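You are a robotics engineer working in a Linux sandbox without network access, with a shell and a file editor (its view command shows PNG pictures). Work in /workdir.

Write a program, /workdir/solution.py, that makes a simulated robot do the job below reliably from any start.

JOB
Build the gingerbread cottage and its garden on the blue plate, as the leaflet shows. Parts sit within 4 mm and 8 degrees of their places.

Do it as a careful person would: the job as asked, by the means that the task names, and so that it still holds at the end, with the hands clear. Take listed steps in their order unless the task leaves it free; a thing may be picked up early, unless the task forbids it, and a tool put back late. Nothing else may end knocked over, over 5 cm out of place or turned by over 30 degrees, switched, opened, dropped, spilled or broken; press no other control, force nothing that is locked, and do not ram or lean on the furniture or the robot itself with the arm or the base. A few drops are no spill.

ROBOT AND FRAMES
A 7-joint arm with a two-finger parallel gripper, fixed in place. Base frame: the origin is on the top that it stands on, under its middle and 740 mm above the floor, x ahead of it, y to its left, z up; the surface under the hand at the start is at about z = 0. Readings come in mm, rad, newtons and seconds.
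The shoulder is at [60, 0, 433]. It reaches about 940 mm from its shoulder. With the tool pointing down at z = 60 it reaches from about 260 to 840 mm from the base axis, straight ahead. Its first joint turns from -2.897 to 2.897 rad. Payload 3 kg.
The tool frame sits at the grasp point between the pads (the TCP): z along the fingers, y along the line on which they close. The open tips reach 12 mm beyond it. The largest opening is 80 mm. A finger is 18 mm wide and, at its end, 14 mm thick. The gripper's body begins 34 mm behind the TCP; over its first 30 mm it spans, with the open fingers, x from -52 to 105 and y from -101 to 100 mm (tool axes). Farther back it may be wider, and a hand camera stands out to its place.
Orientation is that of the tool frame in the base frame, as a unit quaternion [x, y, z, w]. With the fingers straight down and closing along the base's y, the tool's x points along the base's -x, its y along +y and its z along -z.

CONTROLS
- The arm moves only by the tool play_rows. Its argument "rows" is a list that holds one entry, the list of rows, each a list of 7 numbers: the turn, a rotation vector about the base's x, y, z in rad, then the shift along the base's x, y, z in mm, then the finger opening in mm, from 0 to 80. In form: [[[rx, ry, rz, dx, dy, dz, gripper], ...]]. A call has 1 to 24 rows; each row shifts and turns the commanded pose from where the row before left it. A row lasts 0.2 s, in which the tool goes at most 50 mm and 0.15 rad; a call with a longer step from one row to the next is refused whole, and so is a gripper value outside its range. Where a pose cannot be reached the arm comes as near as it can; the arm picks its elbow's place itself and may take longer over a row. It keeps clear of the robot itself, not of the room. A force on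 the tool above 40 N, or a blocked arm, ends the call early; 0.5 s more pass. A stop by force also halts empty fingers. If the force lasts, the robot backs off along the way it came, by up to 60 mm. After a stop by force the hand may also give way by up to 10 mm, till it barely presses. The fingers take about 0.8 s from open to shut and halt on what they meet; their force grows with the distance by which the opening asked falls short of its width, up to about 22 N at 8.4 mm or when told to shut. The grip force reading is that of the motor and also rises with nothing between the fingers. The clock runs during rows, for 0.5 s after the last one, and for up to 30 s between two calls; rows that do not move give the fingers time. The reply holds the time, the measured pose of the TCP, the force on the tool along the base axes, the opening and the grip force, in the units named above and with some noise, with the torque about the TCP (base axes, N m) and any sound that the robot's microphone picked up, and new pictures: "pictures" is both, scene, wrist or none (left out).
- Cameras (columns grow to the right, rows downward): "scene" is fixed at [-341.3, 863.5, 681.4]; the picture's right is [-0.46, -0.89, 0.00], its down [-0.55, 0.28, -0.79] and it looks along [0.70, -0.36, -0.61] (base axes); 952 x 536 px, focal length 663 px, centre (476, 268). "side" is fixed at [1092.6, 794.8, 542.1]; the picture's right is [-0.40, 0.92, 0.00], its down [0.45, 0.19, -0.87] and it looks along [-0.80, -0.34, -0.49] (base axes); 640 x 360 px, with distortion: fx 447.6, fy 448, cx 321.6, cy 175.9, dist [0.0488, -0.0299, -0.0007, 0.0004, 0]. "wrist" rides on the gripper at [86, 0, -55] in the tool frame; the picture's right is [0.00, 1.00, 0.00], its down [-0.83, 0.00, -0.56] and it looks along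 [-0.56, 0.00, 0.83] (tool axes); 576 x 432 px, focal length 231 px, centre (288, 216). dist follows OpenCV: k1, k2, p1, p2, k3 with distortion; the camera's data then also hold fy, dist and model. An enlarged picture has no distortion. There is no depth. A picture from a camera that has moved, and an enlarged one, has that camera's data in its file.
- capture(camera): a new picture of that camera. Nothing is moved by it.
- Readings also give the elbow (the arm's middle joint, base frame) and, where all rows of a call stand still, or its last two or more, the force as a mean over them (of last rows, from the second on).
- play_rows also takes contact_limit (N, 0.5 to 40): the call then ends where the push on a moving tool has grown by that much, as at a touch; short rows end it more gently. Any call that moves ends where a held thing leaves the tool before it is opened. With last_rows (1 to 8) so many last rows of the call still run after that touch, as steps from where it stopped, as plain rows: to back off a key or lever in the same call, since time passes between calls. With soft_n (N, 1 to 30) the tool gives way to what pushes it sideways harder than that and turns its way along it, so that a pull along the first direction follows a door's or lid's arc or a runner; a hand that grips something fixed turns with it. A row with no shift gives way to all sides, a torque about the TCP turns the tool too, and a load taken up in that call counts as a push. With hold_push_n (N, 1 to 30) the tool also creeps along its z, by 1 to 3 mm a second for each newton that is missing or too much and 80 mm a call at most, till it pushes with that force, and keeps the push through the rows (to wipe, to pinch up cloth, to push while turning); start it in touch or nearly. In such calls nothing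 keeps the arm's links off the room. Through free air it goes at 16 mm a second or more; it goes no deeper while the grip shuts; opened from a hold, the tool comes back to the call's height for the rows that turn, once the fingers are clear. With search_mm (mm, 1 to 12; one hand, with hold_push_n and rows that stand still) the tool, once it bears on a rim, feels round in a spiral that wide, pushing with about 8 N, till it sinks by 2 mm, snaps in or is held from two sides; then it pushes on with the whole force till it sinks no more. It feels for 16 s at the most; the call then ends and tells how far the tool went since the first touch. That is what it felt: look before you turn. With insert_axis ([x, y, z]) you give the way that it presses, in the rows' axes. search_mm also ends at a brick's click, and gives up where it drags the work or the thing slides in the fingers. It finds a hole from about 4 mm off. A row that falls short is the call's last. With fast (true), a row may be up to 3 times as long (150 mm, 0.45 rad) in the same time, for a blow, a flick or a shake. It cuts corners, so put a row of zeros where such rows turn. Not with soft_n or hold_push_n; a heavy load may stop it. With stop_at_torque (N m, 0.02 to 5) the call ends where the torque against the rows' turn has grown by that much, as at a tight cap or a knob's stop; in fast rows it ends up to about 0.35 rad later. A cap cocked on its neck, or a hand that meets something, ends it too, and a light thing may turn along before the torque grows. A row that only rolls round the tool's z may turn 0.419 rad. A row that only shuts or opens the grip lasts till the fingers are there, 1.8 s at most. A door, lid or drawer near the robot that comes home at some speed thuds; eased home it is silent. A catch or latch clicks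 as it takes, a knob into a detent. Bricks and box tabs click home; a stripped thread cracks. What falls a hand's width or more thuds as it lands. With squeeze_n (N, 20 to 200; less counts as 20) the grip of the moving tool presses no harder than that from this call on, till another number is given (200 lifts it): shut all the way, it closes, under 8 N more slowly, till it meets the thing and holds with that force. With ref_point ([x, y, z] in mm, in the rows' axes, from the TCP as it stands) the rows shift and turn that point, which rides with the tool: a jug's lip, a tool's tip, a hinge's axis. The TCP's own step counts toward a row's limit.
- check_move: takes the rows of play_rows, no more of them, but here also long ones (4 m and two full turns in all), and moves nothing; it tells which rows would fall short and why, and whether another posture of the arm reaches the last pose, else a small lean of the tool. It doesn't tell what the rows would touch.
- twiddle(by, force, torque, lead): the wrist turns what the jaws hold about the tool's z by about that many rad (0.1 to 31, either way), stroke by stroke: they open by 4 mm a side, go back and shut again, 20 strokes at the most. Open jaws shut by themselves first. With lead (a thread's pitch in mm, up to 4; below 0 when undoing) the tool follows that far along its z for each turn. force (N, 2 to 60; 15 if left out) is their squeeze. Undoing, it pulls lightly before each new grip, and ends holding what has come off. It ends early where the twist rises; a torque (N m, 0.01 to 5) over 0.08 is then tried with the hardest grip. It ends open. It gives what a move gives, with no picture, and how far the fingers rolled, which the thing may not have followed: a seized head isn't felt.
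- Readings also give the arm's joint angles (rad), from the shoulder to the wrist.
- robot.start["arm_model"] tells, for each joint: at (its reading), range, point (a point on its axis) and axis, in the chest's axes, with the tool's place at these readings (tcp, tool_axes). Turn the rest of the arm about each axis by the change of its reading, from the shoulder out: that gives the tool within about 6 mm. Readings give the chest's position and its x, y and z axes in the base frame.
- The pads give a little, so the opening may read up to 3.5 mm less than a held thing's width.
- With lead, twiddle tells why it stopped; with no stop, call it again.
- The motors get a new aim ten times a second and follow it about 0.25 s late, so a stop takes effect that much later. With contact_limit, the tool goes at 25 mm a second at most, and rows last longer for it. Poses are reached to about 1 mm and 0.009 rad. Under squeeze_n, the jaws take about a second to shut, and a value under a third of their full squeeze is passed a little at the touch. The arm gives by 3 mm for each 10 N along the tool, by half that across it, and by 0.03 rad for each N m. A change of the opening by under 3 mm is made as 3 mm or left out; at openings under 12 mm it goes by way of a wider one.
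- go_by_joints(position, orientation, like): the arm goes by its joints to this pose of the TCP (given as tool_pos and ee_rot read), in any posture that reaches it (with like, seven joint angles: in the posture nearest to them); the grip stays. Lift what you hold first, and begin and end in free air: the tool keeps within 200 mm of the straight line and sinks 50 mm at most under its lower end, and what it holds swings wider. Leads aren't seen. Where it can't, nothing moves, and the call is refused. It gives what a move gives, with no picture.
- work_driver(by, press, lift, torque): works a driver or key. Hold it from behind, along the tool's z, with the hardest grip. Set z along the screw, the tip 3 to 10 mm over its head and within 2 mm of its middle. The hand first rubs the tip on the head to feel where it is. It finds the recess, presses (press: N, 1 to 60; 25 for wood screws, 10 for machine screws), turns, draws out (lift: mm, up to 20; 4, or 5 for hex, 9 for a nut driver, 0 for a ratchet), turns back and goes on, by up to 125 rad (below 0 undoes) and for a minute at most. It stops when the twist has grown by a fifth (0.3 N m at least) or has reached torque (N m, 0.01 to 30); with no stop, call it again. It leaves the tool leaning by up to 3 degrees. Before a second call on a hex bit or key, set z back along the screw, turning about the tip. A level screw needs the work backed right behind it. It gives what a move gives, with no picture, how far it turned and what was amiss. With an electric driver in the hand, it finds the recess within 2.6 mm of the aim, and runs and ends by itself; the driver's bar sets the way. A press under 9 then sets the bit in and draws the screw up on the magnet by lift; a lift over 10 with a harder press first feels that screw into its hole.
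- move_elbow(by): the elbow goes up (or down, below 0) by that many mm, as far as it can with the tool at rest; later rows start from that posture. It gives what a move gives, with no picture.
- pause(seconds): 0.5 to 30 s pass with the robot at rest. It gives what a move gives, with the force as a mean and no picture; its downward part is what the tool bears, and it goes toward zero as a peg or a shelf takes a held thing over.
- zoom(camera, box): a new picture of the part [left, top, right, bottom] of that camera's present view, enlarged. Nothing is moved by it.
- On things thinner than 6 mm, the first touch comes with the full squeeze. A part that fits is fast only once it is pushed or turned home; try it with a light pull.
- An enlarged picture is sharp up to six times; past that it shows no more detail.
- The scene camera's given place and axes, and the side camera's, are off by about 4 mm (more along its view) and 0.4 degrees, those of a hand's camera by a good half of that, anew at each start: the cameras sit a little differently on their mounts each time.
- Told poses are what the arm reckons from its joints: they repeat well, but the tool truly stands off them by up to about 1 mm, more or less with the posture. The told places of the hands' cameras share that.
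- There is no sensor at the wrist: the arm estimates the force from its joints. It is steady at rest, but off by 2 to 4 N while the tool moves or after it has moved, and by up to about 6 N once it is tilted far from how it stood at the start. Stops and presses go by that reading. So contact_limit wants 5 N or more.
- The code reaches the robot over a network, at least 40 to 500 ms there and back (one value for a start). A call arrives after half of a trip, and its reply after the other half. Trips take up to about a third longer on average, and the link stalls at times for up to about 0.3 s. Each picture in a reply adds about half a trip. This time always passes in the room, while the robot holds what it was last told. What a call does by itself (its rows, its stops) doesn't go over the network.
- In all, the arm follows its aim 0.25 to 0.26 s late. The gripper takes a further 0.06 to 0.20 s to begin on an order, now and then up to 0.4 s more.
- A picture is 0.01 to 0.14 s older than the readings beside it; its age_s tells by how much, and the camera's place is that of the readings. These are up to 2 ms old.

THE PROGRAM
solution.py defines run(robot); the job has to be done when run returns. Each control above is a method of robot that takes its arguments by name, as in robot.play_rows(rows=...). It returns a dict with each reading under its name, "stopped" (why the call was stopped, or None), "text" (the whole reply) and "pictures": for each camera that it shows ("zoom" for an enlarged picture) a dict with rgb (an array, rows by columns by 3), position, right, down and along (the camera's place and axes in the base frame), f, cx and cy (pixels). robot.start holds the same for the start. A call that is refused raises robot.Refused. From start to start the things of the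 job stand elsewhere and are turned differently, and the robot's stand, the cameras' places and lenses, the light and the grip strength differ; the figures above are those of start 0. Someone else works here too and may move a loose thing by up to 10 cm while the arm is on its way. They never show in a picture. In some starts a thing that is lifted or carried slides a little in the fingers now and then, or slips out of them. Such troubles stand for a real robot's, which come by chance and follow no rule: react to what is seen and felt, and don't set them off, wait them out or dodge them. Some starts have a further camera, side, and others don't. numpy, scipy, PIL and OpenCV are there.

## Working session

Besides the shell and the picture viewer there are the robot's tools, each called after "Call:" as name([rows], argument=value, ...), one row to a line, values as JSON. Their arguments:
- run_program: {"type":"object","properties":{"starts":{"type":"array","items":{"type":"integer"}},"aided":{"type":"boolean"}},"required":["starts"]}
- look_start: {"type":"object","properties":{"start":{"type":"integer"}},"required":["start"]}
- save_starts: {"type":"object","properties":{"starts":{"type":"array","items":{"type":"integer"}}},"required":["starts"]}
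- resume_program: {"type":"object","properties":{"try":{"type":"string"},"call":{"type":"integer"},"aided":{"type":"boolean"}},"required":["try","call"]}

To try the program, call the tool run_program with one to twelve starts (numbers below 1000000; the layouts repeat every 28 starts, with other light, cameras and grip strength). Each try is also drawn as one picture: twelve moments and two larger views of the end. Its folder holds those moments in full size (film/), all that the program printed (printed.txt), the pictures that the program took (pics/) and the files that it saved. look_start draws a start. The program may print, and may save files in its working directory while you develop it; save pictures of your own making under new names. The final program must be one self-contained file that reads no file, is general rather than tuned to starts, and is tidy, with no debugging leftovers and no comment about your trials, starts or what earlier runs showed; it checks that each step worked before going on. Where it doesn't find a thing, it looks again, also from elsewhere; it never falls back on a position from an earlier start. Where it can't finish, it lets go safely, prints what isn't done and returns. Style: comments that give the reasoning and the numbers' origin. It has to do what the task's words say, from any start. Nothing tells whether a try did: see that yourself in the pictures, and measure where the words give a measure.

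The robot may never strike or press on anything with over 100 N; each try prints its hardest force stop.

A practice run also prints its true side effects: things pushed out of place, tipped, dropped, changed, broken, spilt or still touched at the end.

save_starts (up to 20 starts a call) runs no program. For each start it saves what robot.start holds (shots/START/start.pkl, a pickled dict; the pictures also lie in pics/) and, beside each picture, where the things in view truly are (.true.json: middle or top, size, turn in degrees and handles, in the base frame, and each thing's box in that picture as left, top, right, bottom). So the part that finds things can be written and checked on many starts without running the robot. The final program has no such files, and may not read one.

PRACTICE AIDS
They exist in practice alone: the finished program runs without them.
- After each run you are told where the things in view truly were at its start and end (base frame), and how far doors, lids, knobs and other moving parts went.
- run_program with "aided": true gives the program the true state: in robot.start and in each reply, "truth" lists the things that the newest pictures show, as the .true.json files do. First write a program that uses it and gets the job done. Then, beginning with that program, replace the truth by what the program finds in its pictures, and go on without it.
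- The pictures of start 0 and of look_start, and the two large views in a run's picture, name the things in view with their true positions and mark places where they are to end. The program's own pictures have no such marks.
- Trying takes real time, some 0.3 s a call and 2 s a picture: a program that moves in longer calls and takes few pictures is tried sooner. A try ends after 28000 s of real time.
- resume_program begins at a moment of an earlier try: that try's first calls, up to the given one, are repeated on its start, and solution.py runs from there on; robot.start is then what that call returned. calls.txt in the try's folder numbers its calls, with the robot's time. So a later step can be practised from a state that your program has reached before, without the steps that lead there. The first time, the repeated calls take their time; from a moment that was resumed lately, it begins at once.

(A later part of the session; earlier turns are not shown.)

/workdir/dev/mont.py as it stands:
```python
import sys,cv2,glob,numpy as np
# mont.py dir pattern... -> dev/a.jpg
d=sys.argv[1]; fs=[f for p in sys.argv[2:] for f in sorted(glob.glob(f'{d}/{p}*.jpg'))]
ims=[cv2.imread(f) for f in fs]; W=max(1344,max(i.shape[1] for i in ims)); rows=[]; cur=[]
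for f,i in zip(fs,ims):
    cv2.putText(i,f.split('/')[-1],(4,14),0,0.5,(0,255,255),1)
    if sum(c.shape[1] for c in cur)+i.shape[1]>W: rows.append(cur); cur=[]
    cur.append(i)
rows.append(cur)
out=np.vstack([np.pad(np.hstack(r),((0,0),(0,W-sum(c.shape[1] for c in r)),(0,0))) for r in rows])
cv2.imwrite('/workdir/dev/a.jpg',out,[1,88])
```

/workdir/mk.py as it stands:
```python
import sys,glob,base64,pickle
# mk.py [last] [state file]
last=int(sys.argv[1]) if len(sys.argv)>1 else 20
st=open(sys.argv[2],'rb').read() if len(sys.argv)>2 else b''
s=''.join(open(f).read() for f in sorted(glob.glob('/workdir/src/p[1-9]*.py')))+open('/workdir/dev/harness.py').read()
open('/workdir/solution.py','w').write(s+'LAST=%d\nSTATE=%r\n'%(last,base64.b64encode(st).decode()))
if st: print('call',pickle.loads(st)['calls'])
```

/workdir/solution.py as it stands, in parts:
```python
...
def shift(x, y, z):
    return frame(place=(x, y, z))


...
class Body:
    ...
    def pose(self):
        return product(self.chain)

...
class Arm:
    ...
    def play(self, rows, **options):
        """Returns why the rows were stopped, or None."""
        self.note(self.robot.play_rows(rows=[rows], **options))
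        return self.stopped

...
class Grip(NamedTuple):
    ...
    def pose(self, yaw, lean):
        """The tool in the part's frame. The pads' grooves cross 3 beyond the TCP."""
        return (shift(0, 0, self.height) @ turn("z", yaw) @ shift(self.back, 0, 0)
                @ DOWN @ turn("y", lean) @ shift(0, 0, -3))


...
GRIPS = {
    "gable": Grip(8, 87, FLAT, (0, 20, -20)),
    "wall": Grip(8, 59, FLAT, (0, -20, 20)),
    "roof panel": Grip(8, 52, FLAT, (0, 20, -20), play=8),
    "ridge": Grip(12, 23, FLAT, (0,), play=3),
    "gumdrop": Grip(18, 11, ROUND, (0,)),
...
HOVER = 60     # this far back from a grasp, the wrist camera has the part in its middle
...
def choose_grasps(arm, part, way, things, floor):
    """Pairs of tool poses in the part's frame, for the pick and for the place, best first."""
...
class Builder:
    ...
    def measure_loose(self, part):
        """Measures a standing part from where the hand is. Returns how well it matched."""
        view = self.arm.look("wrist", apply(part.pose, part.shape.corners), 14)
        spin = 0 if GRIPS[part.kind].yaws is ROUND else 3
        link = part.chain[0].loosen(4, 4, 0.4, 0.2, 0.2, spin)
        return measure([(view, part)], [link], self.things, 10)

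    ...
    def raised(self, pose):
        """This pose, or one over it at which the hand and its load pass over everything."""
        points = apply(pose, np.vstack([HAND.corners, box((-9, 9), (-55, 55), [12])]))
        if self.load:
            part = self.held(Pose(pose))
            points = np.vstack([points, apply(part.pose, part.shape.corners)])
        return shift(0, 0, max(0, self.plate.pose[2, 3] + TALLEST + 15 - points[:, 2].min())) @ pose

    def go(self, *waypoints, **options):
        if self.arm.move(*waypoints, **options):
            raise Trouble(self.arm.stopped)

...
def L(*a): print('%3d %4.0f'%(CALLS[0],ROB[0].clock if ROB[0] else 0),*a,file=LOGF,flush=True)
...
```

Call:
run_program(starts=[3], aided=true)

```text
start 3: the program ran to its end; ended at 230 s after 145 calls; force stops 0; side effects: none; picture: runs/021_start3/film.png
truly, at the start (base frame, mm): cottage plate middle [349.0, 449.0, 28.0], turned 180.0 degrees; gingerbread gable middle [583.0, 403.0, 67.0], turned 180.0 degrees; gingerbread gable middle [583.0, 353.0, 67.0], turned 180.0 degrees; gingerbread wall middle [584.0, 503.0, 46.0], turned 180.0 degrees; gingerbread wall middle [584.0, 453.0, 46.0], turned 180.0 degrees; gingerbread roof panel middle [113.0, 405.0, 42.0], turned 180.0 degrees; gingerbread roof panel middle [113.0, 355.0, 42.0], turned 180.0 degrees; wafer ridge middle [349.0, 609.0, 23.0], turned -90.0 degrees; orange gumdrop middle [179.0, 585.0, 17.0], turned 180.0 degrees; orange gumdrop middle [124.0, 585.0, 17.0], turned 180.0 degrees; orange gumdrop middle [69.0, 585.0, 17.0], turned 180.0 degrees; biscuit door middle [114.0, 505.0, 39.0], turned 180.0 degrees; biscuit tree middle [148.0, 455.0, 53.0], turned 180.0 degrees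; biscuit tree middle [80.0, 455.0, 53.0], turned 180.0 degrees; fudge chimney middle [-12.0, 366.0, 71.0], turned 180.0 degrees; peppermint post middle [689.0, 582.0, 28.0], turned 180.0 degrees
truly, at the end (base frame, mm): cottage plate middle [349.0, 449.0, 28.0], turned 180.0 degrees; gingerbread gable middle [583.0, 403.0, 67.0], turned 180.0 degrees; gingerbread gable middle [583.0, 353.0, 67.0], turned 180.0 degrees; gingerbread wall middle [584.0, 503.0, 46.0], turned 180.0 degrees; gingerbread wall middle [584.0, 453.0, 46.0], turned 180.0 degrees; gingerbread roof panel middle [113.0, 405.0, 42.0], turned 180.0 degrees; gingerbread roof panel middle [113.0, 355.0, 42.0], turned 180.0 degrees; wafer ridge middle [349.0, 609.0, 23.0], turned -90.0 degrees; orange gumdrop middle [179.0, 585.0, 17.0], turned 180.0 degrees; orange gumdrop middle [124.0, 585.0, 17.0], turned 180.0 degrees; orange gumdrop middle [69.0, 587.0, 17.0], turned 175.0 degrees; biscuit door middle [114.0, 505.0, 39.0], turned 180.0 degrees; biscuit tree middle [148.0, 455.0, 53.0], turned 180.0 degrees; biscuit tree middle [80.0, 455.0, 53.0], turned 180.0 degrees; fudge chimney middle [-12.0, 366.0, 71.0], turned 180.0 degrees; peppermint post middle [689.0, 582.0, 28.0], turned 180.0 degrees
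```

```bash
cd /workdir && cut -c1-420 $(ls -d runs/*_start3 | tail -1)/log.txt | grep ' G '
```

```text
 22   35 G keys ['stopped', 'text', '6.00 times; it has an f, cx and cy of its own', 'truth', 'pictures'] ['stopped', 'text', 'every row is in reach', 'truth', 'pictures']
 37   66 G S1 17.0/3.5(1.6)>17.0/3.0(2.5) 15.6/25.1S(1.8)>17.0/1.1(3.1) 16.8/2.5(1.8)>16.8/2.5(2.6) 15.6/25.8S(1.7)>17.0/0.9(3.1) 16.8/2.6(1.6)>16.8/2.8(2.5)
 52   95 G S1b 16.8/1.7(1.8)>16.8/2.1(2.6) 15.6/25.5S(2.0)>15.6/25.8(2.5) 15.6/26.1S(1.8)>15.6/25.8(2.5) 15.6/26.2S(1.9)>15.6/25.9(2.5) 16.8/2.8(1.4)>16.8/2.9(2.5)
 62  110 G S2 (16.3, 17, 17) 17.0/1.2(1.6) 17.0/2.5(1.8) 16.8/2.1(1.6) 16.8/3.3(1.6) 17.0/0.6(1.7)
 72  125 G S2m (16.3, 17, 17) 17.0/2.8(1.6) 16.8/2.5(2.0) 16.8/3.1(1.6) 17.0/0.8(2.4) 16.8/2.3(1.6)
 82  139 G S3 (15, 16.3, 16.3) 16.6/6.0(1.6) 15.6/25.1(1.6) 15.6/25.3(1.6) 15.6/24.9(1.6) 15.6/25.0(1.6)
 92  153 G S3m (15, 16.3, 16.3) 15.6/25.1(1.6) 15.6/25.2(1.7) 15.6/25.2(1.7) 15.4/25.1(1.6) 15.6/25.6(1.8)
102  168 G S4 (16, 15, 15) 16.3/7.5(1.6) 16.3/7.7(1.8) 16.3/7.8(1.6) 16.3/6.8(1.8) 16.3/6.9(1.8)
112  183 G S4m (16, 15, 15) 16.3/7.2(1.8) 16.3/7.2(1.8) 16.3/7.3(1.8) 16.3/7.1(1.8) 16.3/7.3(1.8)
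122  199 G ramp (23, 20, 17, 14, 14) 16.1/13.1(1.8) 16.1/11.8(1.8) 16.1/12.3(1.8) 16.1/12.1(1.8) 16.1/11.7(1.8)
132  215 G ramp2 (22, 19, 16, 16) 15.4/25.9S(1.9) 15.4/25.4S(2.1) 15.4/25.3S(2.1) 15.4/25.5S(2.0) 15.4/26.0S(2.0)
142  229 G sq 16.1/25.9(1.2) 15.4/25.0S(1.6) 15.4/25.1S(1.6) 15.4/25.7S(1.5) 15.4/25.2S(1.6)
```

```bash
cd /workdir && cat > dev/exp_grip.py <<'EOF'

def exp(b):
    arm=b.arm; sg=[1]
    def G(*os,mv=0,**k):
        sg[0]*=-1; t=ROB[0].clock
        arm.opening=os[-1]; arm.play([[0]*5+[mv*sg[0],float(o)] for o in os],**k); r=ROB[0].last; return '%.1f/%.1f'%(r['width'],r['grasp_force'])+('C' if 'crash' in r['text'] else '')+('S' if r['stopped'] else '')
    for kind,ts in(('gumdrop',(17,16.6,16.3,16,15.6,15,14,12,11,0)),('roof panel',(7.5,7,6.5,6,5,4,0))):
        part=min([p for p in b.loose if p.kind==kind],key=lambda p:norm(p.pose[:2,3]-arm.shoulder[:2])); g=GRIPS[kind]
        c=choose_grasps(arm,part,[shift(0,0,100)@part.pose],[t for t in b.things if t is not part],b.floor)
        grasp=c[0][0]; arm.opening=g.width+14; hover=part.pose@grasp@shift(0,0,-HOVER)
        b.go(b.raised(arm.pose),b.raised(hover),hover); b.measure_loose(part)
        b.go(part.pose@grasp@shift(0,0,-25),speed=15); b.measure_loose(part); b.go(part.pose@grasp,speed=5,contact_limit=10)
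        out=[]
        for t in ts:
            o=[]
            for a in range(3): G(g.width+8); o.append(G(t,t))
            out.append('%s: %s |'%(t,' '.join(o)))
        L('G',kind,*out)
        G(g.width+12); b.go(hover)
Builder.do=lambda b,s:exp(b)
LAST=1
EOF
python3 mk.py 1 && cat dev/exp_grip.py >> solution.py; grep -h ' G ' runs/01[2-6]_start0/log.txt | cut -c1-100 | tail -40
```

```text
169  237 G 10.5 {} w 10.1 F 0.1
170  238 G 10.5 {} w 10.1 F 0.1
171  240 G 17 {} w 17.2 F 0.1
172  241 G 10 {} w 10.1 F 0.1
173  242 G 10 {} w 10.1 F 0.1
174  244 G 17 {} w 17.2 F 0.0
175  245 G 9.5 {} w 10.1 F 0.1
176  246 G 9.5 {} w 10.1 F 0.1
177  248 G 17 {} w 17.2 F 0.1
178  249 G 9 {} w 8.2 F 0.1
179  250 G 9 {} w 8.2 F 0.0
180  252 G 17 {} w 17.2 F 0.0
181  253 G 8 {} w 8.2 F 0.0
182  254 G 8 {} w 8.2 F 0.0
183  256 G 17 {} w 17.2 F 0.1
184  258 G 7 {} w 6.2 F 0.1
185  259 G 7 {} w 6.2 F 0.0
186  260 G 17 {} w 17.2 F 0.1
187  262 G 6 {} w 6.2 F 0.1
188  263 G 6 {} w 6.2 F 0.0
189  264 G 17 {} w 17.6 F 0.1
190  266 G 5 {} w 5.1 F 0.0
191  267 G 5 {} w 5.1 F 0.0
130  182 G 12 {} w 12.1 F 0.1
134  186 G 32 {} w 32.0 F 0.0
147  200 G 11 {} w 12.1 F 1.8
151  204 G 32 {} w 32.0 F 0.1
158  211 G 0 {'squeeze_n': 20} w 3.5 F 22.2
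140  200 G 10 {} w 11.7 F 4.4
141  202 G 20 {} w 19.9 F 0.0
142  203 G 9.5 {} w 11.7 F 4.8
143  204 G 20 {} w 19.9 F 0.0
144  205 G 9 {} w 9.0 F 0.1
227  286 G 17 {} w 17.9 F 2.2
228  288 G 24 {} w 23.8 F 0.0
229  289 G 16 {} w 17.9 F 4.1
230  290 G 24 {} w 23.8 F 0.0
231  291 G 15 {} w 17.9 F 6.4
232  292 G 24 {} w 23.8 F 0.1
233  293 G 14 {} w 13.7 F 0.0
```

Call:
run_program(starts=[0,1,6], aided=true)

```text
start 0: the program ran to its end; ended at 163 s after 133 calls; force stops 0; side effects: none; picture: runs/022_start0/film.png
truly, at the start (base frame, mm): cottage plate middle [317.0, 453.0, 28.0], turned -180.0 degrees; gingerbread gable middle [552.0, 409.0, 67.0], turned -180.0 degrees; gingerbread gable middle [552.0, 359.0, 67.0], turned -180.0 degrees; gingerbread wall middle [552.0, 509.0, 46.0], turned -180.0 degrees; gingerbread wall middle [552.0, 459.0, 46.0], turned -180.0 degrees; gingerbread roof panel middle [82.0, 408.0, 42.0], turned -180.0 degrees; gingerbread roof panel middle [82.0, 358.0, 42.0], turned -180.0 degrees; wafer ridge middle [317.0, 613.0, 23.0], turned -90.0 degrees; orange gumdrop middle [147.0, 588.0, 17.0], turned -180.0 degrees; orange gumdrop middle [92.0, 588.0, 17.0], turned -180.0 degrees; orange gumdrop middle [37.0, 588.0, 17.0], turned -180.0 degrees; biscuit door middle [82.0, 508.0, 39.0], turned -180.0 degrees; biscuit tree middle [116.0, 458.0, 53.0], turned -180.0 degrees; biscuit tree middle [48.0, 458.0, 53.0], turned -180.0 degrees; fudge chimney middle [-43.0, 368.0, 71.0], turned -180.0 degrees; peppermint post middle [657.0, 589.0, 28.0], turned -180.0 degrees
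truly, at the end (base frame, mm): cottage plate middle [317.0, 453.0, 28.0], turned -180.0 degrees; gingerbread gable middle [552.0, 409.0, 67.0], turned -180.0 degrees; gingerbread gable middle [552.0, 359.0, 67.0], turned -180.0 degrees; gingerbread wall middle [552.0, 509.0, 46.0], turned -180.0 degrees; gingerbread wall middle [552.0, 459.0, 46.0], turned -180.0 degrees; gingerbread roof panel middle [82.0, 408.0, 42.0], turned -180.0 degrees; gingerbread roof panel middle [82.0, 358.0, 42.0], turned -180.0 degrees; wafer ridge middle [317.0, 613.0, 23.0], turned -90.0 degrees; orange gumdrop middle [147.0, 588.0, 17.0], turned -180.0 degrees; orange gumdrop middle [92.0, 588.0, 17.0], turned -180.0 degrees; orange gumdrop middle [37.0, 589.0, 17.0], turned 176.0 degrees; biscuit door middle [82.0, 508.0, 39.0], turned -180.0 degrees; biscuit tree middle [116.0, 458.0, 53.0], turned -180.0 degrees; biscuit tree middle [48.0, 458.0, 53.0], turned -180.0 degrees; fudge chimney middle [-43.0, 368.0, 71.0], turned -180.0 degrees; peppermint post middle [657.0, 589.0, 28.0], turned -180.0 degrees

start 1: the program ran to its end; ended at 174 s after 133 calls; force stops 0; side effects: none; picture: runs/022_start1/film.png
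truly, at the start (base frame, mm): cottage plate middle [277.0, 450.0, 28.0], turned -179.0 degrees; gingerbread gable middle [512.0, 409.0, 67.0], turned -179.0 degrees; gingerbread gable middle [513.0, 359.0, 67.0], turned -179.0 degrees; gingerbread wall middle [510.0, 509.0, 46.0], turned -179.0 degrees; gingerbread wall middle [511.0, 459.0, 46.0], turned -179.0 degrees; gingerbread roof panel middle [42.0, 400.0, 42.0], turned -179.0 degrees; gingerbread roof panel middle [43.0, 350.0, 42.0], turned -179.0 degrees; wafer ridge middle [273.0, 610.0, 23.0], turned -89.0 degrees; orange gumdrop middle [104.0, 581.0, 17.0], turned -179.0 degrees; orange gumdrop middle [49.0, 580.0, 17.0], turned -179.0 degrees; orange gumdrop middle [-6.0, 579.0, 17.0], turned -179.0 degrees; biscuit door middle [41.0, 500.0, 39.0], turned -179.0 degrees; biscuit tree middle [76.0, 451.0, 53.0], turned -179.0 degrees; biscuit tree middle [8.0, 449.0, 53.0], turned -179.0 degrees; fudge chimney middle [-82.0, 358.0, 71.0], turned -179.0 degrees; peppermint post middle [614.0, 591.0, 28.0], turned -179.0 degrees
truly, at the end (base frame, mm): cottage plate middle [277.0, 450.0, 28.0], turned -179.0 degrees; gingerbread gable middle [512.0, 409.0, 67.0], turned -179.0 degrees; gingerbread gable middle [513.0, 359.0, 67.0], turned -179.0 degrees; gingerbread wall middle [510.0, 509.0, 46.0], turned -179.0 degrees; gingerbread wall middle [511.0, 459.0, 46.0], turned -179.0 degrees; gingerbread roof panel middle [42.0, 400.0, 42.0], turned -179.0 degrees; gingerbread roof panel middle [43.0, 349.0, 42.0], turned -179.0 degrees; wafer ridge middle [273.0, 610.0, 23.0], turned -89.0 degrees; orange gumdrop middle [104.0, 581.0, 17.0], turned -179.0 degrees; orange gumdrop middle [49.0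, 580.0, 17.0], turned -180.0 degrees; orange gumdrop middle [-6.0, 579.0, 17.0], turned -179.0 degrees; biscuit door middle [41.0, 500.0, 39.0], turned -179.0 degrees; biscuit tree middle [75.0, 451.0, 53.0], turned -179.0 degrees; biscuit tree middle [8.0, 449.0, 53.0], turned -179.0 degrees; fudge chimney middle [-82.0, 358.0, 71.0], turned -179.0 degrees; peppermint post middle [614.0, 591.0, 28.0], turned -179.0 degrees

start 6: the program ran to its end; ended at 175 s after 133 calls; force stops 0; side effects: none; picture: runs/022_start6/film.png
truly, at the start (base frame, mm): cottage plate middle [422.0, 347.0, 28.0], turned -179.0 degrees; gingerbread gable middle [657.0, 304.0, 67.0], turned -179.0 degrees; gingerbread gable middle [658.0, 254.0, 67.0], turned -179.0 degrees; gingerbread wall middle [656.0, 404.0, 46.0], turned -179.0 degrees; gingerbread wall middle [657.0, 354.0, 46.0], turned -179.0 degrees; gingerbread roof panel middle [187.0, 299.0, 42.0], turned -179.0 degrees; gingerbread roof panel middle [188.0, 249.0, 42.0], turned -179.0 degrees; wafer ridge middle [420.0, 507.0, 23.0], turned -89.0 degrees; orange gumdrop middle [250.0, 480.0, 17.0], turned -179.0 degrees; orange gumdrop middle [195.0, 479.0, 17.0], turned -179.0 degrees; orange gumdrop middle [140.0, 479.0, 17.0], turned -179.0 degrees; biscuit door middle [186.0, 399.0, 39.0], turned -179.0 degrees; biscuit tree middle [221.0, 350.0, 53.0], turned -179.0 degrees; biscuit tree middle [153.0, 349.0, 53.0], turned -179.0 degrees; fudge chimney middle [63.0, 258.0, 71.0], turned -179.0 degrees; peppermint post middle [760.0, 485.0, 28.0], turned -179.0 degrees
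truly, at the end (base frame, mm): cottage plate middle [422.0, 347.0, 28.0], turned -179.0 degrees; gingerbread gable middle [657.0, 304.0, 67.0], turned -179.0 degrees; gingerbread gable middle [658.0, 254.0, 67.0], turned -179.0 degrees; gingerbread wall middle [656.0, 404.0, 46.0], turned -179.0 degrees; gingerbread wall middle [657.0, 354.0, 46.0], turned -179.0 degrees; gingerbread roof panel middle [187.0, 299.0, 42.0], turned -179.0 degrees; gingerbread roof panel middle [187.0, 250.0, 42.0], turned -179.0 degrees; wafer ridge middle [420.0, 507.0, 23.0], turned -89.0 degrees; orange gumdrop middle [250.0, 480.0, 17.0], turned -179.0 degrees; orange gumdrop middle [195.0, 479.0, 17.0], turned -179.0 degrees; orange gumdrop middle [140.0, 478.0, 17.0], turned 177.0 degrees; biscuit door middle [186.0, 399.0, 39.0], turned -179.0 degrees; biscuit tree middle [221.0, 350.0, 53.0], turned -179.0 degrees; biscuit tree middle [153.0, 349.0, 53.0], turned -179.0 degrees; fudge chimney middle [63.0, 258.0, 71.0], turned -179.0 degrees; peppermint post middle [760.0, 485.0, 28.0], turned -179.0 degrees
```

```bash
cd /workdir && for d in $(ls -d runs/* | tail -3); do echo $d; cut -c1-520 $d/log.txt | grep ' G '; done
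```

```text
runs/022_start0
 82   96 G gumdrop 17: 17.2/1.6 17.6/0.1 17.6/0.1 | 16.6: 17.2/2.0 17.2/2.3 17.2/2.8 | 16.3: 17.2/2.2 17.2/2.2 17.2/2.3 | 16: 17.2/2.0 17.2/2.4 17.2/2.6 | 15.6: 16.8/2.6 16.8/2.3 16.8/1.9 | 15: 16.8/4.2 16.8/4.5 16.8/4.2 | 14: 16.4/6.2 16.4/6.0 16.4/5.9 | 12: 16.4/10.8 16.4/10.8 16.4/10.3 | 11: 16.0/12.9 16.0/12.8 16.0/13.0 | 0: 15.6/21.8 15.6/21.8 15.6/21.7 |
131  160 G roof panel 7.5: 8.2/1.2 8.2/0.3 8.2/0.1 | 7: 7.8/3.6 7.0/17.3 7.8/3.2 | 6.5: 7.8/5.2 7.0/16.9 7.8/3.0 | 6: 7.8/4.8 7.4/5.1 7.4/5.1 | 5: 7.0/17.6 7.4/6.8 7.4/5.9 | 4: 7.4/9.4 7.4/8.7 7.4/8.6 | 0: 7.0/21.6 7.0/22.0 7.0/22.1 |
runs/022_start1
 82  106 G gumdrop 17: 17.5/2.7 17.5/2.8 17.5/2.3 | 16.6: 17.5/2.3 17.5/2.7 17.5/3.0 | 16.3: 17.5/2.6 17.5/2.8 17.5/2.4 | 16: 17.5/4.5 17.5/2.6 17.5/5.3 | 15.6: 17.5/5.9 17.5/5.3 17.5/5.5 | 15: 17.5/5.7 17.5/4.8 17.5/5.9 | 14: 17.1/10.0 17.1/8.0 16.7/10.1 | 12: 16.7/14.8 16.7/13.5 16.7/15.4 | 11: 16.7/15.8 16.7/15.9 16.7/15.7 | 0: 16.0/26.6 16.0/27.3 16.0/26.4 |
131  172 G roof panel 7.5: 12.2/0.1 8.0/0.3 8.0/0.2 | 7: 7.6/4.5 11.0/0.0S 7.6/4.4 | 6.5: 6.8/20.5 7.2/5.1 6.8/20.5 | 6: 7.2/4.8 6.8/20.5 7.2/5.2 | 5: 7.2/6.6 7.2/7.6 7.2/7.7 | 4: 6.5/22.3 6.8/10.7 7.2/8.3 | 0: 6.1/26.3 6.1/27.4 6.1/26.5 |
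runs/022_start6
 82  105 G gumdrop 17: 17.3/1.8 17.5/0.8 17.5/0.1 | 16.6: 16.9/1.9 16.4/7.4 17.1/2.0 | 16.3: 16.9/3.0 16.7/2.6 15.1/26.0S | 16: 16.0/7.6 16.0/7.0 14.9/28.1 | 15.6: 14.8/29.4S 15.5/7.9 14.8/29.5 | 15: 15.8/3.4 15.8/3.6 15.8/3.2 | 14: 15.5/8.6 15.5/8.6 15.5/8.3 | 12: 14.9/19.3 14.9/18.7 14.9/18.0 | 11: 14.9/20.7 14.9/19.1 14.9/20.6 | 0: 14.2/31.8 14.2/32.4 14.2/31.9 |
131  172 G roof panel 7.5: 8.5/0.1 7.7/3.0 7.9/2.3 | 7: 6.1/19.2 7.4/0.1 7.0/0.9 | 6.5: 6.8/3.1 6.8/3.2 6.7/3.4 | 6: 6.7/3.2 6.7/4.1 6.7/4.4 | 5: 4.9/32.1 5.2/1.0 5.2/2.0 | 4: 4.1/31.6 4.1/31.9S 4.1/31.6S | 0: 4.1/31.7 4.1/32.0 4.1/31.8 |
```

```bash
cd /workdir && cat > dev/exp_grip.py <<'EOF'

def exp(b):
    arm=b.arm; sg=[1]
    def G(*os,mv=0,**k):
        sg[0]*=-1; t=ROB[0].clock
        arm.opening=os[-1]; arm.play([[0]*5+[mv*sg[0],float(o)] for o in os],**k); r=ROB[0].last; return '%.1f/%.1f'%(r['width'],r['grasp_force'])+('C' if 'crash' in r['text'] else '')+('S' if r['stopped'] else '')+'(%.1f)'%(ROB[0].clock-t)
    for kind in('gumdrop',):
        part=min([p for p in b.loose if p.kind==kind],key=lambda p:norm(p.pose[:2,3]-arm.shoulder[:2])); g=GRIPS[kind]
        c=choose_grasps(arm,part,[shift(0,0,100)@part.pose],[t for t in b.things if t is not part],b.floor)
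        grasp=c[0][0]; arm.opening=g.width+14; hover=part.pose@grasp@shift(0,0,-HOVER)
        b.go(b.raised(arm.pose),b.raised(hover),hover); b.measure_loose(part)
        b.go(part.pose@grasp@shift(0,0,-25),speed=15); b.measure_loose(part); b.go(part.pose@grasp,speed=5,contact_limit=10)
        for first,xs in((15,(15.3,15.6,15.9,16.1,16.3,16.5,16.7,17,17.3,14.5,14,13.4)),(13,(13.5,14,14.6,15,15.4,15.7,16,16.3,16.6)),(17.3,(16.8,16.4,16,15.7,15.4,15,14.3))):
            out=[]
            for x in xs:
                G(26); a=G(first); out.append('%s %s:%s |'%(a.split('(')[0],x,G(x)))
            L('G',first,*out)
        out=[]; G(26); G(12)
        for x in np.arange(12.3,18.1,0.3): out.append('%.1f:%s'%(x,G(x)))
        L('G up',*out); out=[]; G(26); G(18)
        for x in np.arange(17.7,12,-0.3): out.append('%.1f:%s'%(x,G(x)))
        L('G down',*out)
        G(30)
Builder.do=lambda b,s:exp(b)
LAST=1
EOF
python3 mk.py 1 && cat dev/exp_grip.py >> solution.py
```

```text
(no output)
```

Call:
run_program(starts=[3,0], aided=true)

```text
start 3: the program ran to its end; ended at 195 s after 150 calls; force stops 0; side effects: none; picture: runs/023_start3/film.png
truly, at the start (base frame, mm): cottage plate middle [349.0, 449.0, 28.0], turned 180.0 degrees; gingerbread gable middle [583.0, 403.0, 67.0], turned 180.0 degrees; gingerbread gable middle [583.0, 353.0, 67.0], turned 180.0 degrees; gingerbread wall middle [584.0, 503.0, 46.0], turned 180.0 degrees; gingerbread wall middle [584.0, 453.0, 46.0], turned 180.0 degrees; gingerbread roof panel middle [113.0, 405.0, 42.0], turned 180.0 degrees; gingerbread roof panel middle [113.0, 355.0, 42.0], turned 180.0 degrees; wafer ridge middle [349.0, 609.0, 23.0], turned -90.0 degrees; orange gumdrop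 middle [179.0, 585.0, 17.0], turned 180.0 degrees; orange gumdrop middle [124.0, 585.0, 17.0], turned 180.0 degrees; orange gumdrop middle [69.0, 585.0, 17.0], turned 180.0 degrees; biscuit door middle [114.0, 505.0, 39.0], turned 180.0 degrees; biscuit tree middle [148.0, 455.0, 53.0], turned 180.0 degrees; biscuit tree middle [80.0, 455.0, 53.0], turned 180.0 degrees; fudge chimney middle [-12.0, 366.0, 71.0], turned 180.0 degrees; peppermint post middle [689.0, 582.0, 28.0], turned 180.0 degrees
truly, at the end (base frame, mm): cottage plate middle [349.0, 449.0, 28.0], turned 180.0 degrees; gingerbread gable middle [583.0, 403.0, 67.0], turned 180.0 degrees; gingerbread gable middle [583.0, 353.0, 67.0], turned 180.0 degrees; gingerbread wall middle [584.0, 503.0, 46.0], turned 180.0 degrees; gingerbread wall middle [584.0, 453.0, 46.0], turned 180.0 degrees; gingerbread roof panel middle [113.0, 405.0, 42.0], turned 180.0 degrees; gingerbread roof panel middle [113.0, 355.0, 42.0], turned 180.0 degrees; wafer ridge middle [349.0, 609.0, 23.0], turned -90.0 degrees; orange gumdrop middle [179.0, 585.0, 17.0], turned 180.0 degrees; orange gumdrop middle [124.0, 585.0, 17.0], turned 180.0 degrees; orange gumdrop middle [68.0, 587.0, 17.0], turned 176.0 degrees; biscuit door middle [114.0, 505.0, 39.0], turned 180.0 degrees; biscuit tree middle [148.0, 455.0, 53.0], turned 180.0 degrees; biscuit tree middle [80.0, 455.0, 53.0], turned 180.0 degrees; fudge chimney middle [-12.0, 366.0, 71.0], turned 180.0 degrees; peppermint post middle [689.0, 582.0, 28.0], turned 180.0 degrees

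start 0: the program ran to its end; ended at 164 s after 150 calls; force stops 0; side effects: none; picture: runs/023_start0/film.png
truly, at the start (base frame, mm): cottage plate middle [317.0, 453.0, 28.0], turned -180.0 degrees; gingerbread gable middle [552.0, 409.0, 67.0], turned -180.0 degrees; gingerbread gable middle [552.0, 359.0, 67.0], turned -180.0 degrees; gingerbread wall middle [552.0, 509.0, 46.0], turned -180.0 degrees; gingerbread wall middle [552.0, 459.0, 46.0], turned -180.0 degrees; gingerbread roof panel middle [82.0, 408.0, 42.0], turned -180.0 degrees; gingerbread roof panel middle [82.0, 358.0, 42.0], turned -180.0 degrees; wafer ridge middle [317.0, 613.0, 23.0], turned -90.0 degrees; orange gumdrop middle [147.0, 588.0, 17.0], turned -180.0 degrees; orange gumdrop middle [92.0, 588.0, 17.0], turned -180.0 degrees; orange gumdrop middle [37.0, 588.0, 17.0], turned -180.0 degrees; biscuit door middle [82.0, 508.0, 39.0], turned -180.0 degrees; biscuit tree middle [116.0, 458.0, 53.0], turned -180.0 degrees; biscuit tree middle [48.0, 458.0, 53.0], turned -180.0 degrees; fudge chimney middle [-43.0, 368.0, 71.0], turned -180.0 degrees; peppermint post middle [657.0, 589.0, 28.0], turned -180.0 degrees
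truly, at the end (base frame, mm): cottage plate middle [317.0, 453.0, 28.0], turned -180.0 degrees; gingerbread gable middle [552.0, 409.0, 67.0], turned -180.0 degrees; gingerbread gable middle [552.0, 359.0, 67.0], turned -180.0 degrees; gingerbread wall middle [552.0, 509.0, 46.0], turned -180.0 degrees; gingerbread wall middle [552.0, 459.0, 46.0], turned -180.0 degrees; gingerbread roof panel middle [82.0, 408.0, 42.0], turned -180.0 degrees; gingerbread roof panel middle [82.0, 358.0, 42.0], turned -180.0 degrees; wafer ridge middle [317.0, 613.0, 23.0], turned -90.0 degrees; orange gumdrop middle [147.0, 588.0, 17.0], turned -180.0 degrees; orange gumdrop middle [92.0, 588.0, 17.0], turned -180.0 degrees; orange gumdrop middle [37.0, 588.0, 17.0], turned 176.0 degrees; biscuit door middle [82.0, 508.0, 39.0], turned -180.0 degrees; biscuit tree middle [116.0, 458.0, 53.0], turned -180.0 degrees; biscuit tree middle [48.0, 458.0, 53.0], turned -180.0 degrees; fudge chimney middle [-43.0, 368.0, 71.0], turned -180.0 degrees; peppermint post middle [657.0, 589.0, 28.0], turned -180.0 degrees
```

```bash
cd /workdir && for d in $(ls -d runs/* | tail -2); do echo $d; cut -c1-620 $d/log.txt | grep ' G '; done
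```

```text
runs/023_start0
 58   65 G 15 16.8/3.5 15.3:16.8/2.9(0.9) | 16.8/4.3 15.6:16.8/3.8(0.8) | 16.8/4.8 15.9:16.0/22.3(1.4) | 16.8/3.1 16.1:16.8/3.5(0.8) | 16.8/4.0 16.3:16.0/18.9(1.4) | 16.8/3.7 16.5:16.0/18.8(1.3) | 16.8/4.6 16.7:16.8/3.8(0.8) | 16.8/4.5 17:16.8/4.7(0.8) | 16.8/4.4 17.3:16.8/4.7(0.8) | 16.8/4.7 14.5:16.8/4.0(0.8) | 16.8/4.6 14:16.4/6.0(1.3) | 17.2/3.1 13.4:16.4/7.5(0.8) |
 85   95 G 13 16.4/8.6 13.5:16.4/8.7(0.8) | 16.4/8.2 14:16.4/7.3(1.3) | 16.4/8.4 14.6:16.8/5.2(1.3) | 16.4/7.9 15:16.8/4.6(1.3) | 16.4/8.2 15.4:16.8/3.5(1.3) | 16.4/8.1 15.7:17.2/3.2(1.3) | 16.4/6.9 16:15.6/21.9(1.3) | 16.4/8.2 16.3:17.2/1.9(1.4) | 16.4/7.0 16.6:17.2/1.1(1.4) |
106  123 G 17.3 17.2/0.1 16.8:17.2/0.1(5.6) | 17.2/0.0 16.4:16.0/18.9(1.5) | 17.2/0.6 16:17.2/1.8(1.6) | 17.2/0.3 15.7:16.8/3.5(1.0) | 17.2/0.8 15.4:16.8/4.1(1.5) | 17.2/0.3 15:16.4/5.8(1.1) | 17.6/0.1 14.3:16.8/4.8(1.3) |
128  144 G up 12.3:16.4/10.0(0.8) 12.6:16.4/10.2(0.8) 12.9:16.4/10.9(0.8) 13.2:16.4/8.7(1.4) 13.5:16.4/8.6(0.8) 13.8:16.4/6.8(1.3) 14.1:16.4/6.4(0.8) 14.4:16.4/7.3(0.9) 14.7:16.4/7.3(0.8) 15.0:16.8/5.0(1.3) 15.3:16.8/4.6(0.8) 15.6:17.2/2.9(1.3) 15.9:17.2/3.0(0.8) 16.2:17.2/2.7(0.8) 16.5:17.2/3.4(0.8) 16.8:15.6/21.8(1.3) 17.1:15.6/22.1(0.8) 17.4:17.6/0.1(1.5) 17.7:17.6/0.1(0.8) 18.0:17.6/0.1(0.8)
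149  163 G down 17.7:17.6/0.0(0.8) 17.4:17.6/0.1(0.8) 17.1:17.6/0.0(0.9) 16.8:17.6/0.0(0.7) 16.5:17.6/0.0(0.9) 16.2:17.6/0.1(0.8) 15.9:17.6/0.1(0.8) 15.6:16.8/4.2(1.3) 15.3:16.8/4.3(0.8) 15.0:16.8/4.3(0.8) 14.7:16.8/4.2(0.9) 14.4:16.8/4.3(0.7) 14.1:16.8/4.3(0.9) 13.8:16.4/6.2(1.3) 13.5:16.4/6.0(0.8) 13.2:16.4/8.0(0.8) 12.9:16.4/8.7(0.8) 12.6:16.4/8.0(0.8) 12.3:16.4/8.6(0.9)
runs/023_start3
 58   81 G 15 16.6/8.4 15.3:16.6/7.8(1.0) | 16.6/6.6 15.6:16.6/5.9(1.5) | 16.3/7.9 15.9:15.4/29.6(1.5) | 16.3/6.7 16.1:15.6/26.5(1.5) | 16.6/6.1 16.3:15.6/25.9(1.5) | 16.6/5.8 16.5:16.6/5.9(1.0) | 16.6/6.4 16.7:16.6/6.6(1.1) | 16.3/7.8 17:16.3/7.8(1.0) | 16.3/7.8 17.3:16.3/7.9(1.0) | 16.3/8.0 14.5:16.3/9.2(1.5) | 16.3/7.8 14:16.1/11.2(1.5) | 16.3/7.6 13.4:16.1/14.3(1.2) |
 85  118 G 13 16.1/16.0 13.5:16.1/15.6(1.0) | 16.1/16.3 14:16.1/12.6(1.5) | 16.1/15.8 14.6:16.3/9.4(1.5) | 16.1/14.8 15:16.3/7.5(1.5) | 16.1/16.3 15.4:16.6/4.6(1.5) | 16.1/17.2 15.7:15.4/30.1(1.5) | 16.1/16.4 16:16.3/14.7(1.6) | 16.1/16.0 16.3:17.0/3.5(1.7) | 16.1/16.1 16.6:17.0/0.6(1.6) |
106  144 G 17.3 17.2/0.0 16.8:17.0/0.0(1.4) | 17.0/0.2 16.4:17.0/0.0(1.0) | 17.0/0.1 16:17.0/0.1(1.0) | 17.0/0.1 15.7:17.0/0.0(1.0) | 17.0/0.3 15.4:17.0/0.1(1.0) | 17.0/0.0 15:16.3/7.4(1.5) | 17.5/0.1 14.3:16.3/10.6(1.5) |
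128  170 G up 12.3:15.9/18.8(1.0) 12.6:15.9/18.3(1.0) 12.9:15.9/18.2(1.0) 13.2:16.1/15.3(1.0) 13.5:16.1/14.9(1.0) 13.8:16.1/11.7(1.5) 14.1:16.1/13.1(1.0) 14.4:16.3/9.0(1.5) 14.7:16.3/9.4(1.0) 15.0:16.3/9.5(1.0) 15.3:16.3/9.6(1.0) 15.6:16.8/4.1(1.6) 15.9:16.8/4.0(1.0) 16.2:15.4/29.6(1.5) 16.5:15.4/30.3(1.0) 16.8:17.0/1.8(1.6) 17.1:17.0/1.8(1.0) 17.4:17.0/1.5(1.0) 17.7:17.0/2.0(1.0) 18.0:17.0/1.4(1.0)
149  193 G down 17.7:18.2/0.0(1.0) 17.4:18.2/0.0(1.0) 17.1:18.2/0.2(1.0) 16.8:18.2/0.1(1.0) 16.5:18.2/0.1(1.0) 16.2:16.6/4.5(1.6) 15.9:16.6/4.4(1.0) 15.6:16.6/4.3(1.0) 15.3:16.6/4.8(1.0) 15.0:16.3/7.8(1.2) 14.7:16.3/8.6(1.0) 14.4:16.3/8.7(1.5) 14.1:16.3/9.2(1.0) 13.8:16.1/11.8(1.5) 13.5:16.1/11.7(1.0) 13.2:15.9/17.1(1.5) 12.9:15.9/17.2(1.0) 12.6:15.9/17.2(1.0) 12.3:15.9/17.0(1.0)
```

```bash
cd /workdir && cat > dev/exp_grip.py <<'EOF'

def exp(b):
    arm=b.arm; sg=[1]; rnd=np.random.default_rng(1)
    def G(*os,mv=0,**k):
        t=ROB[0].clock
        arm.opening=os[-1]; arm.play([[0]*5+[mv*(-1)**i,float(o)] for i,o in enumerate(os)],**k); r=ROB[0].last; return '%.1f/%.1f'%(r['width'],r['grasp_force'])+('C' if 'crash' in r['text'] else '')+('S' if r['stopped'] else '')+'(%.1f)'%(ROB[0].clock-t)
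    for kind in('gumdrop',):
        part=min([p for p in b.loose if p.kind==kind],key=lambda p:norm(p.pose[:2,3]-arm.shoulder[:2])); g=GRIPS[kind]
        c=choose_grasps(arm,part,[shift(0,0,100)@part.pose],[t for t in b.things if t is not part],b.floor)
        grasp=c[0][0]; arm.opening=g.width+14; hover=part.pose@grasp@shift(0,0,-HOVER)
        b.go(b.raised(arm.pose),b.raised(hover),hover); b.measure_loose(part)
        b.go(part.pose@grasp@shift(0,0,-25),speed=15); b.measure_loose(part); b.go(part.pose@grasp,speed=5,contact_limit=10)
        G(14)
        for name,d in(('T1',2.1),('T2',3.0),('T4',4.0)):
            out=[]
            for i in range(14):
                G(24+rnd.uniform(0,3)); G(17.3+d-rnd.uniform(-0.3,2.2) if name!='T1' else 17.3+rnd.uniform(0.5,3)); p=arm.width; x=p-d
                a=G(x); c=G(x,x,x,x,mv=0.6); out.append((p,'%.1f:%s>%s |'%(p,a,c.split('(')[0].split('/')[1])))
            L('G',name,*[o[1] for o in sorted(out)])
        G(30)
Builder.do=lambda b,s:exp(b)
LAST=1
EOF
python3 mk.py 1 && cat dev/exp_grip.py >> solution.py
```

```text
(no output)
```

Call:
run_program(starts=[3,0], aided=true)

```text
start 3: the program ran to its end; ended at 267 s after 192 calls; force stops 0; side effects: none; picture: runs/024_start3/film.png
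truly, at the start (base frame, mm): cottage plate middle [349.0, 449.0, 28.0], turned 180.0 degrees; gingerbread gable middle [583.0, 403.0, 67.0], turned 180.0 degrees; gingerbread gable middle [583.0, 353.0, 67.0], turned 180.0 degrees; gingerbread wall middle [584.0, 503.0, 46.0], turned 180.0 degrees; gingerbread wall middle [584.0, 453.0, 46.0], turned 180.0 degrees; gingerbread roof panel middle [113.0, 405.0, 42.0], turned 180.0 degrees; gingerbread roof panel middle [113.0, 355.0, 42.0], turned 180.0 degrees; wafer ridge middle [349.0, 609.0, 23.0], turned -90.0 degrees; orange gumdrop middle [179.0, 585.0, 17.0], turned 180.0 degrees; orange gumdrop middle [124.0, 585.0, 17.0], turned 180.0 degrees; orange gumdrop middle [69.0, 585.0, 17.0], turned 180.0 degrees; biscuit door middle [114.0, 505.0, 39.0], turned 180.0 degrees; biscuit tree middle [148.0, 455.0, 53.0], turned 180.0 degrees; biscuit tree middle [80.0, 455.0, 53.0], turned 180.0 degrees; fudge chimney middle [-12.0, 366.0, 71.0], turned 180.0 degrees; peppermint post middle [689.0, 582.0, 28.0], turned 180.0 degrees
truly, at the end (base frame, mm): cottage plate middle [349.0, 449.0, 28.0], turned 180.0 degrees; gingerbread gable middle [583.0, 403.0, 67.0], turned 180.0 degrees; gingerbread gable middle [583.0, 353.0, 67.0], turned 180.0 degrees; gingerbread wall middle [584.0, 503.0, 46.0], turned 180.0 degrees; gingerbread wall middle [584.0, 453.0, 46.0], turned 180.0 degrees; gingerbread roof panel middle [113.0, 405.0, 42.0], turned 180.0 degrees; gingerbread roof panel middle [113.0, 355.0, 42.0], turned 180.0 degrees; wafer ridge middle [349.0, 609.0, 23.0], turned -90.0 degrees; orange gumdrop middle [179.0, 585.0, 17.0], turned 180.0 degrees; orange gumdrop middle [124.0, 585.0, 17.0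], turned 180.0 degrees; orange gumdrop middle [68.0, 584.0, 17.0], turned 176.0 degrees; biscuit door middle [114.0, 505.0, 39.0], turned 180.0 degrees; biscuit tree middle [148.0, 455.0, 53.0], turned 180.0 degrees; biscuit tree middle [80.0, 455.0, 53.0], turned 180.0 degrees; fudge chimney middle [-12.0, 366.0, 71.0], turned 180.0 degrees; peppermint post middle [689.0, 582.0, 28.0], turned 180.0 degrees

start 0: the program ran to its end; ended at 227 s after 192 calls; force stops 0; side effects: none; picture: runs/024_start0/film.png
truly, at the start (base frame, mm): cottage plate middle [317.0, 453.0, 28.0], turned -180.0 degrees; gingerbread gable middle [552.0, 409.0, 67.0], turned -180.0 degrees; gingerbread gable middle [552.0, 359.0, 67.0], turned -180.0 degrees; gingerbread wall middle [552.0, 509.0, 46.0], turned -180.0 degrees; gingerbread wall middle [552.0, 459.0, 46.0], turned -180.0 degrees; gingerbread roof panel middle [82.0, 408.0, 42.0], turned -180.0 degrees; gingerbread roof panel middle [82.0, 358.0, 42.0], turned -180.0 degrees; wafer ridge middle [317.0, 613.0, 23.0], turned -90.0 degrees; orange gumdrop middle [147.0, 588.0, 17.0], turned -180.0 degrees; orange gumdrop middle [92.0, 588.0, 17.0], turned -180.0 degrees; orange gumdrop middle [37.0, 588.0, 17.0], turned -180.0 degrees; biscuit door middle [82.0, 508.0, 39.0], turned -180.0 degrees; biscuit tree middle [116.0, 458.0, 53.0], turned -180.0 degrees; biscuit tree middle [48.0, 458.0, 53.0], turned -180.0 degrees; fudge chimney middle [-43.0, 368.0, 71.0], turned -180.0 degrees; peppermint post middle [657.0, 589.0, 28.0], turned -180.0 degrees
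truly, at the end (base frame, mm): cottage plate middle [317.0, 453.0, 28.0], turned -180.0 degrees; gingerbread gable middle [552.0, 409.0, 67.0], turned -180.0 degrees; gingerbread gable middle [552.0, 359.0, 67.0], turned -180.0 degrees; gingerbread wall middle [552.0, 509.0, 46.0], turned -180.0 degrees; gingerbread wall middle [552.0, 459.0, 46.0], turned -180.0 degrees; gingerbread roof panel middle [82.0, 408.0, 42.0], turned -180.0 degrees; gingerbread roof panel middle [82.0, 358.0, 42.0], turned -180.0 degrees; wafer ridge middle [317.0, 613.0, 23.0], turned -90.0 degrees; orange gumdrop middle [147.0, 588.0, 17.0], turned -180.0 degrees; orange gumdrop middle [92.0, 588.0, 17.0], turned -180.0 degrees; orange gumdrop middle [37.0, 589.0, 17.0], turned 176.0 degrees; biscuit door middle [82.0, 508.0, 39.0], turned -180.0 degrees; biscuit tree middle [116.0, 458.0, 53.0], turned -180.0 degrees; biscuit tree middle [48.0, 458.0, 53.0], turned -180.0 degrees; fudge chimney middle [-43.0, 368.0, 71.0], turned -180.0 degrees; peppermint post middle [657.0, 589.0, 28.0], turned -180.0 degrees
```

```bash
cd /workdir && for d in $(ls -d runs/* | tail -2); do echo $d; cut -c1-620 $d/log.txt | grep ' G '; done
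```

```text
runs/024_start0
 79   95 G T1 17.9:16.8/3.2(0.8)>4.0 | 17.9:16.8/3.7(1.3)>3.5 | 17.9:16.8/3.8(1.3)>3.7 | 18.3:16.8/3.1(1.5)>2.9 | 18.7:17.2/2.6(1.3)>3.0 | 18.7:17.2/3.0(1.3)>3.1 | 18.7:17.2/3.2(1.3)>3.0 | 19.1:17.2/1.6(1.3)>2.4 | 19.1:17.2/2.0(1.3)>2.6 | 19.1:17.2/2.3(1.3)>2.3 | 20.3:17.2/0.0(1.3)>0.9 | 20.3:17.2/0.3(0.8)>0.6 | 20.7:17.6/0.0(1.3)>0.1 | 20.7:17.6/0.0(1.4)>0.1 |
135  161 G T2 17.6:16.8/4.6(1.3)>4.2 | 17.9:16.8/3.3(1.3)>3.4 | 17.9:16.8/3.3(1.3)>4.1 | 17.9:16.8/3.9(0.8)>3.6 | 18.7:17.2/2.9(1.3)>3.1 | 18.7:17.2/3.1(1.4)>2.7 | 19.1:17.2/1.8(0.8)>1.8 | 19.1:17.2/2.1(1.4)>2.0 | 19.1:17.2/2.4(1.3)>2.0 | 19.9:17.2/0.6(1.3)>0.6 | 19.9:17.2/0.7(1.3)>0.3 | 20.3:17.2/0.4(1.4)>0.5 | 20.3:17.2/0.5(1.4)>0.1 | 20.7:17.6/0.1(1.3)>0.1 |
191  226 G T4 19.1:16.8/3.4(0.9)>4.6 | 19.1:16.8/3.4(1.4)>3.4 | 19.1:16.8/3.7(1.3)>3.5 | 19.9:17.2/2.9(1.3)>3.0 | 20.3:17.2/2.1(0.8)>2.2 | 20.3:17.2/2.3(1.4)>2.0 | 20.3:17.2/2.6(1.3)>2.5 | 20.7:17.2/0.1(1.1)>0.7 | 21.1:17.2/0.1(1.0)>0.1 | 21.1:17.2/0.1(1.3)>0.1 | 21.1:17.2/0.1(1.3)>0.1 | 21.1:17.2/0.2(1.3)>0.1 | 21.1:17.2/0.5(1.3)>0.1 | 21.1:17.2/0.6(0.8)>0.2 |
runs/024_start3
 79  114 G T1 17.9:16.6/5.2(1.5)>5.3 | 18.9:16.8/2.8(1.5)>2.4 | 18.9:16.8/2.8(1.5)>2.6 | 18.9:16.8/2.8(1.5)>3.0 | 18.9:16.8/2.9(1.5)>2.9 | 18.9:16.8/3.4(1.5)>2.4 | 19.1:16.8/2.0(1.5)>1.7 | 19.1:16.8/2.6(1.5)>2.2 | 19.3:16.8/2.4(1.1)>2.3 | 19.6:17.0/1.3(1.5)>1.3 | 19.8:17.0/0.8(1.5)>0.6 | 20.0:17.0/0.5(1.5)>0.1 | 20.0:17.2/0.9(1.5)>0.8 | 20.2:17.2/0.0(1.5)>0.0 |
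135  190 G T2 17.7:16.3/10.9(1.5)>10.3 | 18.4:16.3/7.8(1.0)>7.9 | 18.4:16.3/7.8(1.5)>7.3 | 18.4:16.3/7.9(1.5)>7.8 | 18.4:16.3/8.1(1.5)>8.4 | 18.4:16.3/8.3(1.5)>8.4 | 18.6:16.6/6.4(1.5)>6.2 | 18.6:16.6/6.5(1.5)>6.5 | 19.1:15.9/26.7(1.0)>26.4S | 19.3:15.6/25.7S(1.3)>26.0 | 19.6:17.0/1.7(1.0)>1.5 | 20.2:17.2/0.0(1.5)>0.2 | 20.5:17.5/0.1(1.5)>0.1 | 20.7:17.7/0.0(1.5)>0.1 |
191  266 G T4 19.1:16.3/7.6(1.4)>7.5 | 19.3:16.3/7.5(1.2)>7.1 | 19.3:16.3/7.7(1.4)>7.7 | 19.6:16.3/5.6(1.5)>6.2 | 20.0:15.6/25.6S(1.7)>26.3 | 20.0:16.3/17.8(1.2)>29.8S | 20.5:15.6/24.9(1.4)>25.8 | 20.5:17.0/1.6(1.5)>1.5 | 20.7:17.0/1.1(1.5)>0.8 | 20.7:17.0/1.4(1.5)>1.4 | 20.9:17.0/0.4(1.0)>0.3 | 21.4:17.5/0.0(1.2)>0.1 | 21.4:17.5/0.1(1.2)>0.0 | 22.1:17.9/0.1(1.5)>0.1 |
```

```bash
cd /workdir; grep -h ' K \|loose chimney\|loose tree' runs/017_start3/log.txt | cut -c1-260; ls runs/017_start3 | grep -i 'chim\|tree\|stem\|cap'; python3 dev/mont.py runs/017_start3 'v*chimney' 'v*tree'
```

```text
 35   55 K gumdrop [0. 0. 0.] [(1, 17.2, 1.5), (2, 15.4, 29.6), (3, 16.3, 7.9), (4, 16.1, 12.9), (6, 15.9, 18.1), (40, 15.4, 30.1)]
 54   86 K stem [-0. 35.  0.] [(1, 19.3, 2.9), (2, 18.9, 6.6), (3, 17.9, 5.7), (4, 17.5, 8.9), (6, 15.6, 8.6), (40, 9.4, 29.8)]
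 57   92  loose chimney 0.86 [ 0.49 -0.24 -0.17 -0.02 -0.06  0.7 ] ± [0.3  0.24 0.36 0.11 0.14 1.11]
 59   94  loose chimney 0.80 [ 0.09 -0.08 -0.31 -0.03 -0.06  0.23] ± [0.34 0.27 0.32 0.12 0.15 1.32]
 61   97  loose chimney 0.85 [ 0.21  0.1  -0.69  0.13 -0.05 -1.15] ± [0.37 0.24 0.23 0.12 0.16 1.02]
 73  116 K chimney [0. 0. 0.] [(1, 19.1, 0.1), (2, 18.2, 0.0), (3, 17.2, 0.0), (4, 14.5, 25.0), (6, 15.4, 5.5), (40, 12.9, 29.8)]
 90  142 K door [ 0. 46.  0.] [(1, 29.9, 3.1), (2, 29.7, 8.9), (3, 29.4, 11.4), (4, 29.4, 18.0), (6, 19.8, 0.9), 'CRASH']
 93  149  loose tree 0.97 [-0.27 -0.29 -0.04 -0.   -0.02 -0.18] ± [0.39 0.31 0.38 0.19 0.19 0.84]
 95  151  loose tree 0.98 [-0.05  0.15 -0.05  0.   -0.02  0.1 ] ± [0.43 0.32 0.35 0.19 0.2  0.85]
 97  154  loose tree 1.00 [ 0.08 -0.11 -0.12 -0.01 -0.03  0.28] ± [0.5  0.32 0.3  0.19 0.2  0.93]
 99  158 K tree [0. 0. 0.] [(1, 9.4, 19.3), 'CRASH']
118  185 K roof panel [0. 0. 0.] [(1, 12.0, 0.1), (2, 6.7, 23.1), (3, 6.7, 23.9), (4, 6.4, 25.9), (6, 6.2, 25.5), (40, 6.0, 30.0)]
143  227 K cap [ -0. -15.   0.] [(1, 35.4, 1.2), (2, 34.5, 5.7), (3, 34.3, 7.5), (4, 33.8, 10.5), (6, 32.9, 17.1), (40, 27.8, 30.0)]
155  248 K ridge [0. 0. 0.] [(1, 10.8, 0.1), 'CRASH']
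v038_loose_stem.jpg
v040_loose_stem.jpg
v042_loose_stem.jpg
v057_loose_chimney.jpg
v059_loose_chimney.jpg
v061_loose_chimney.jpg
v093_loose_tree.jpg
v095_loose_tree.jpg
v097_loose_tree.jpg
v127_loose_cap.jpg
v129_loose_cap.jpg
v131_loose_cap.jpg
```

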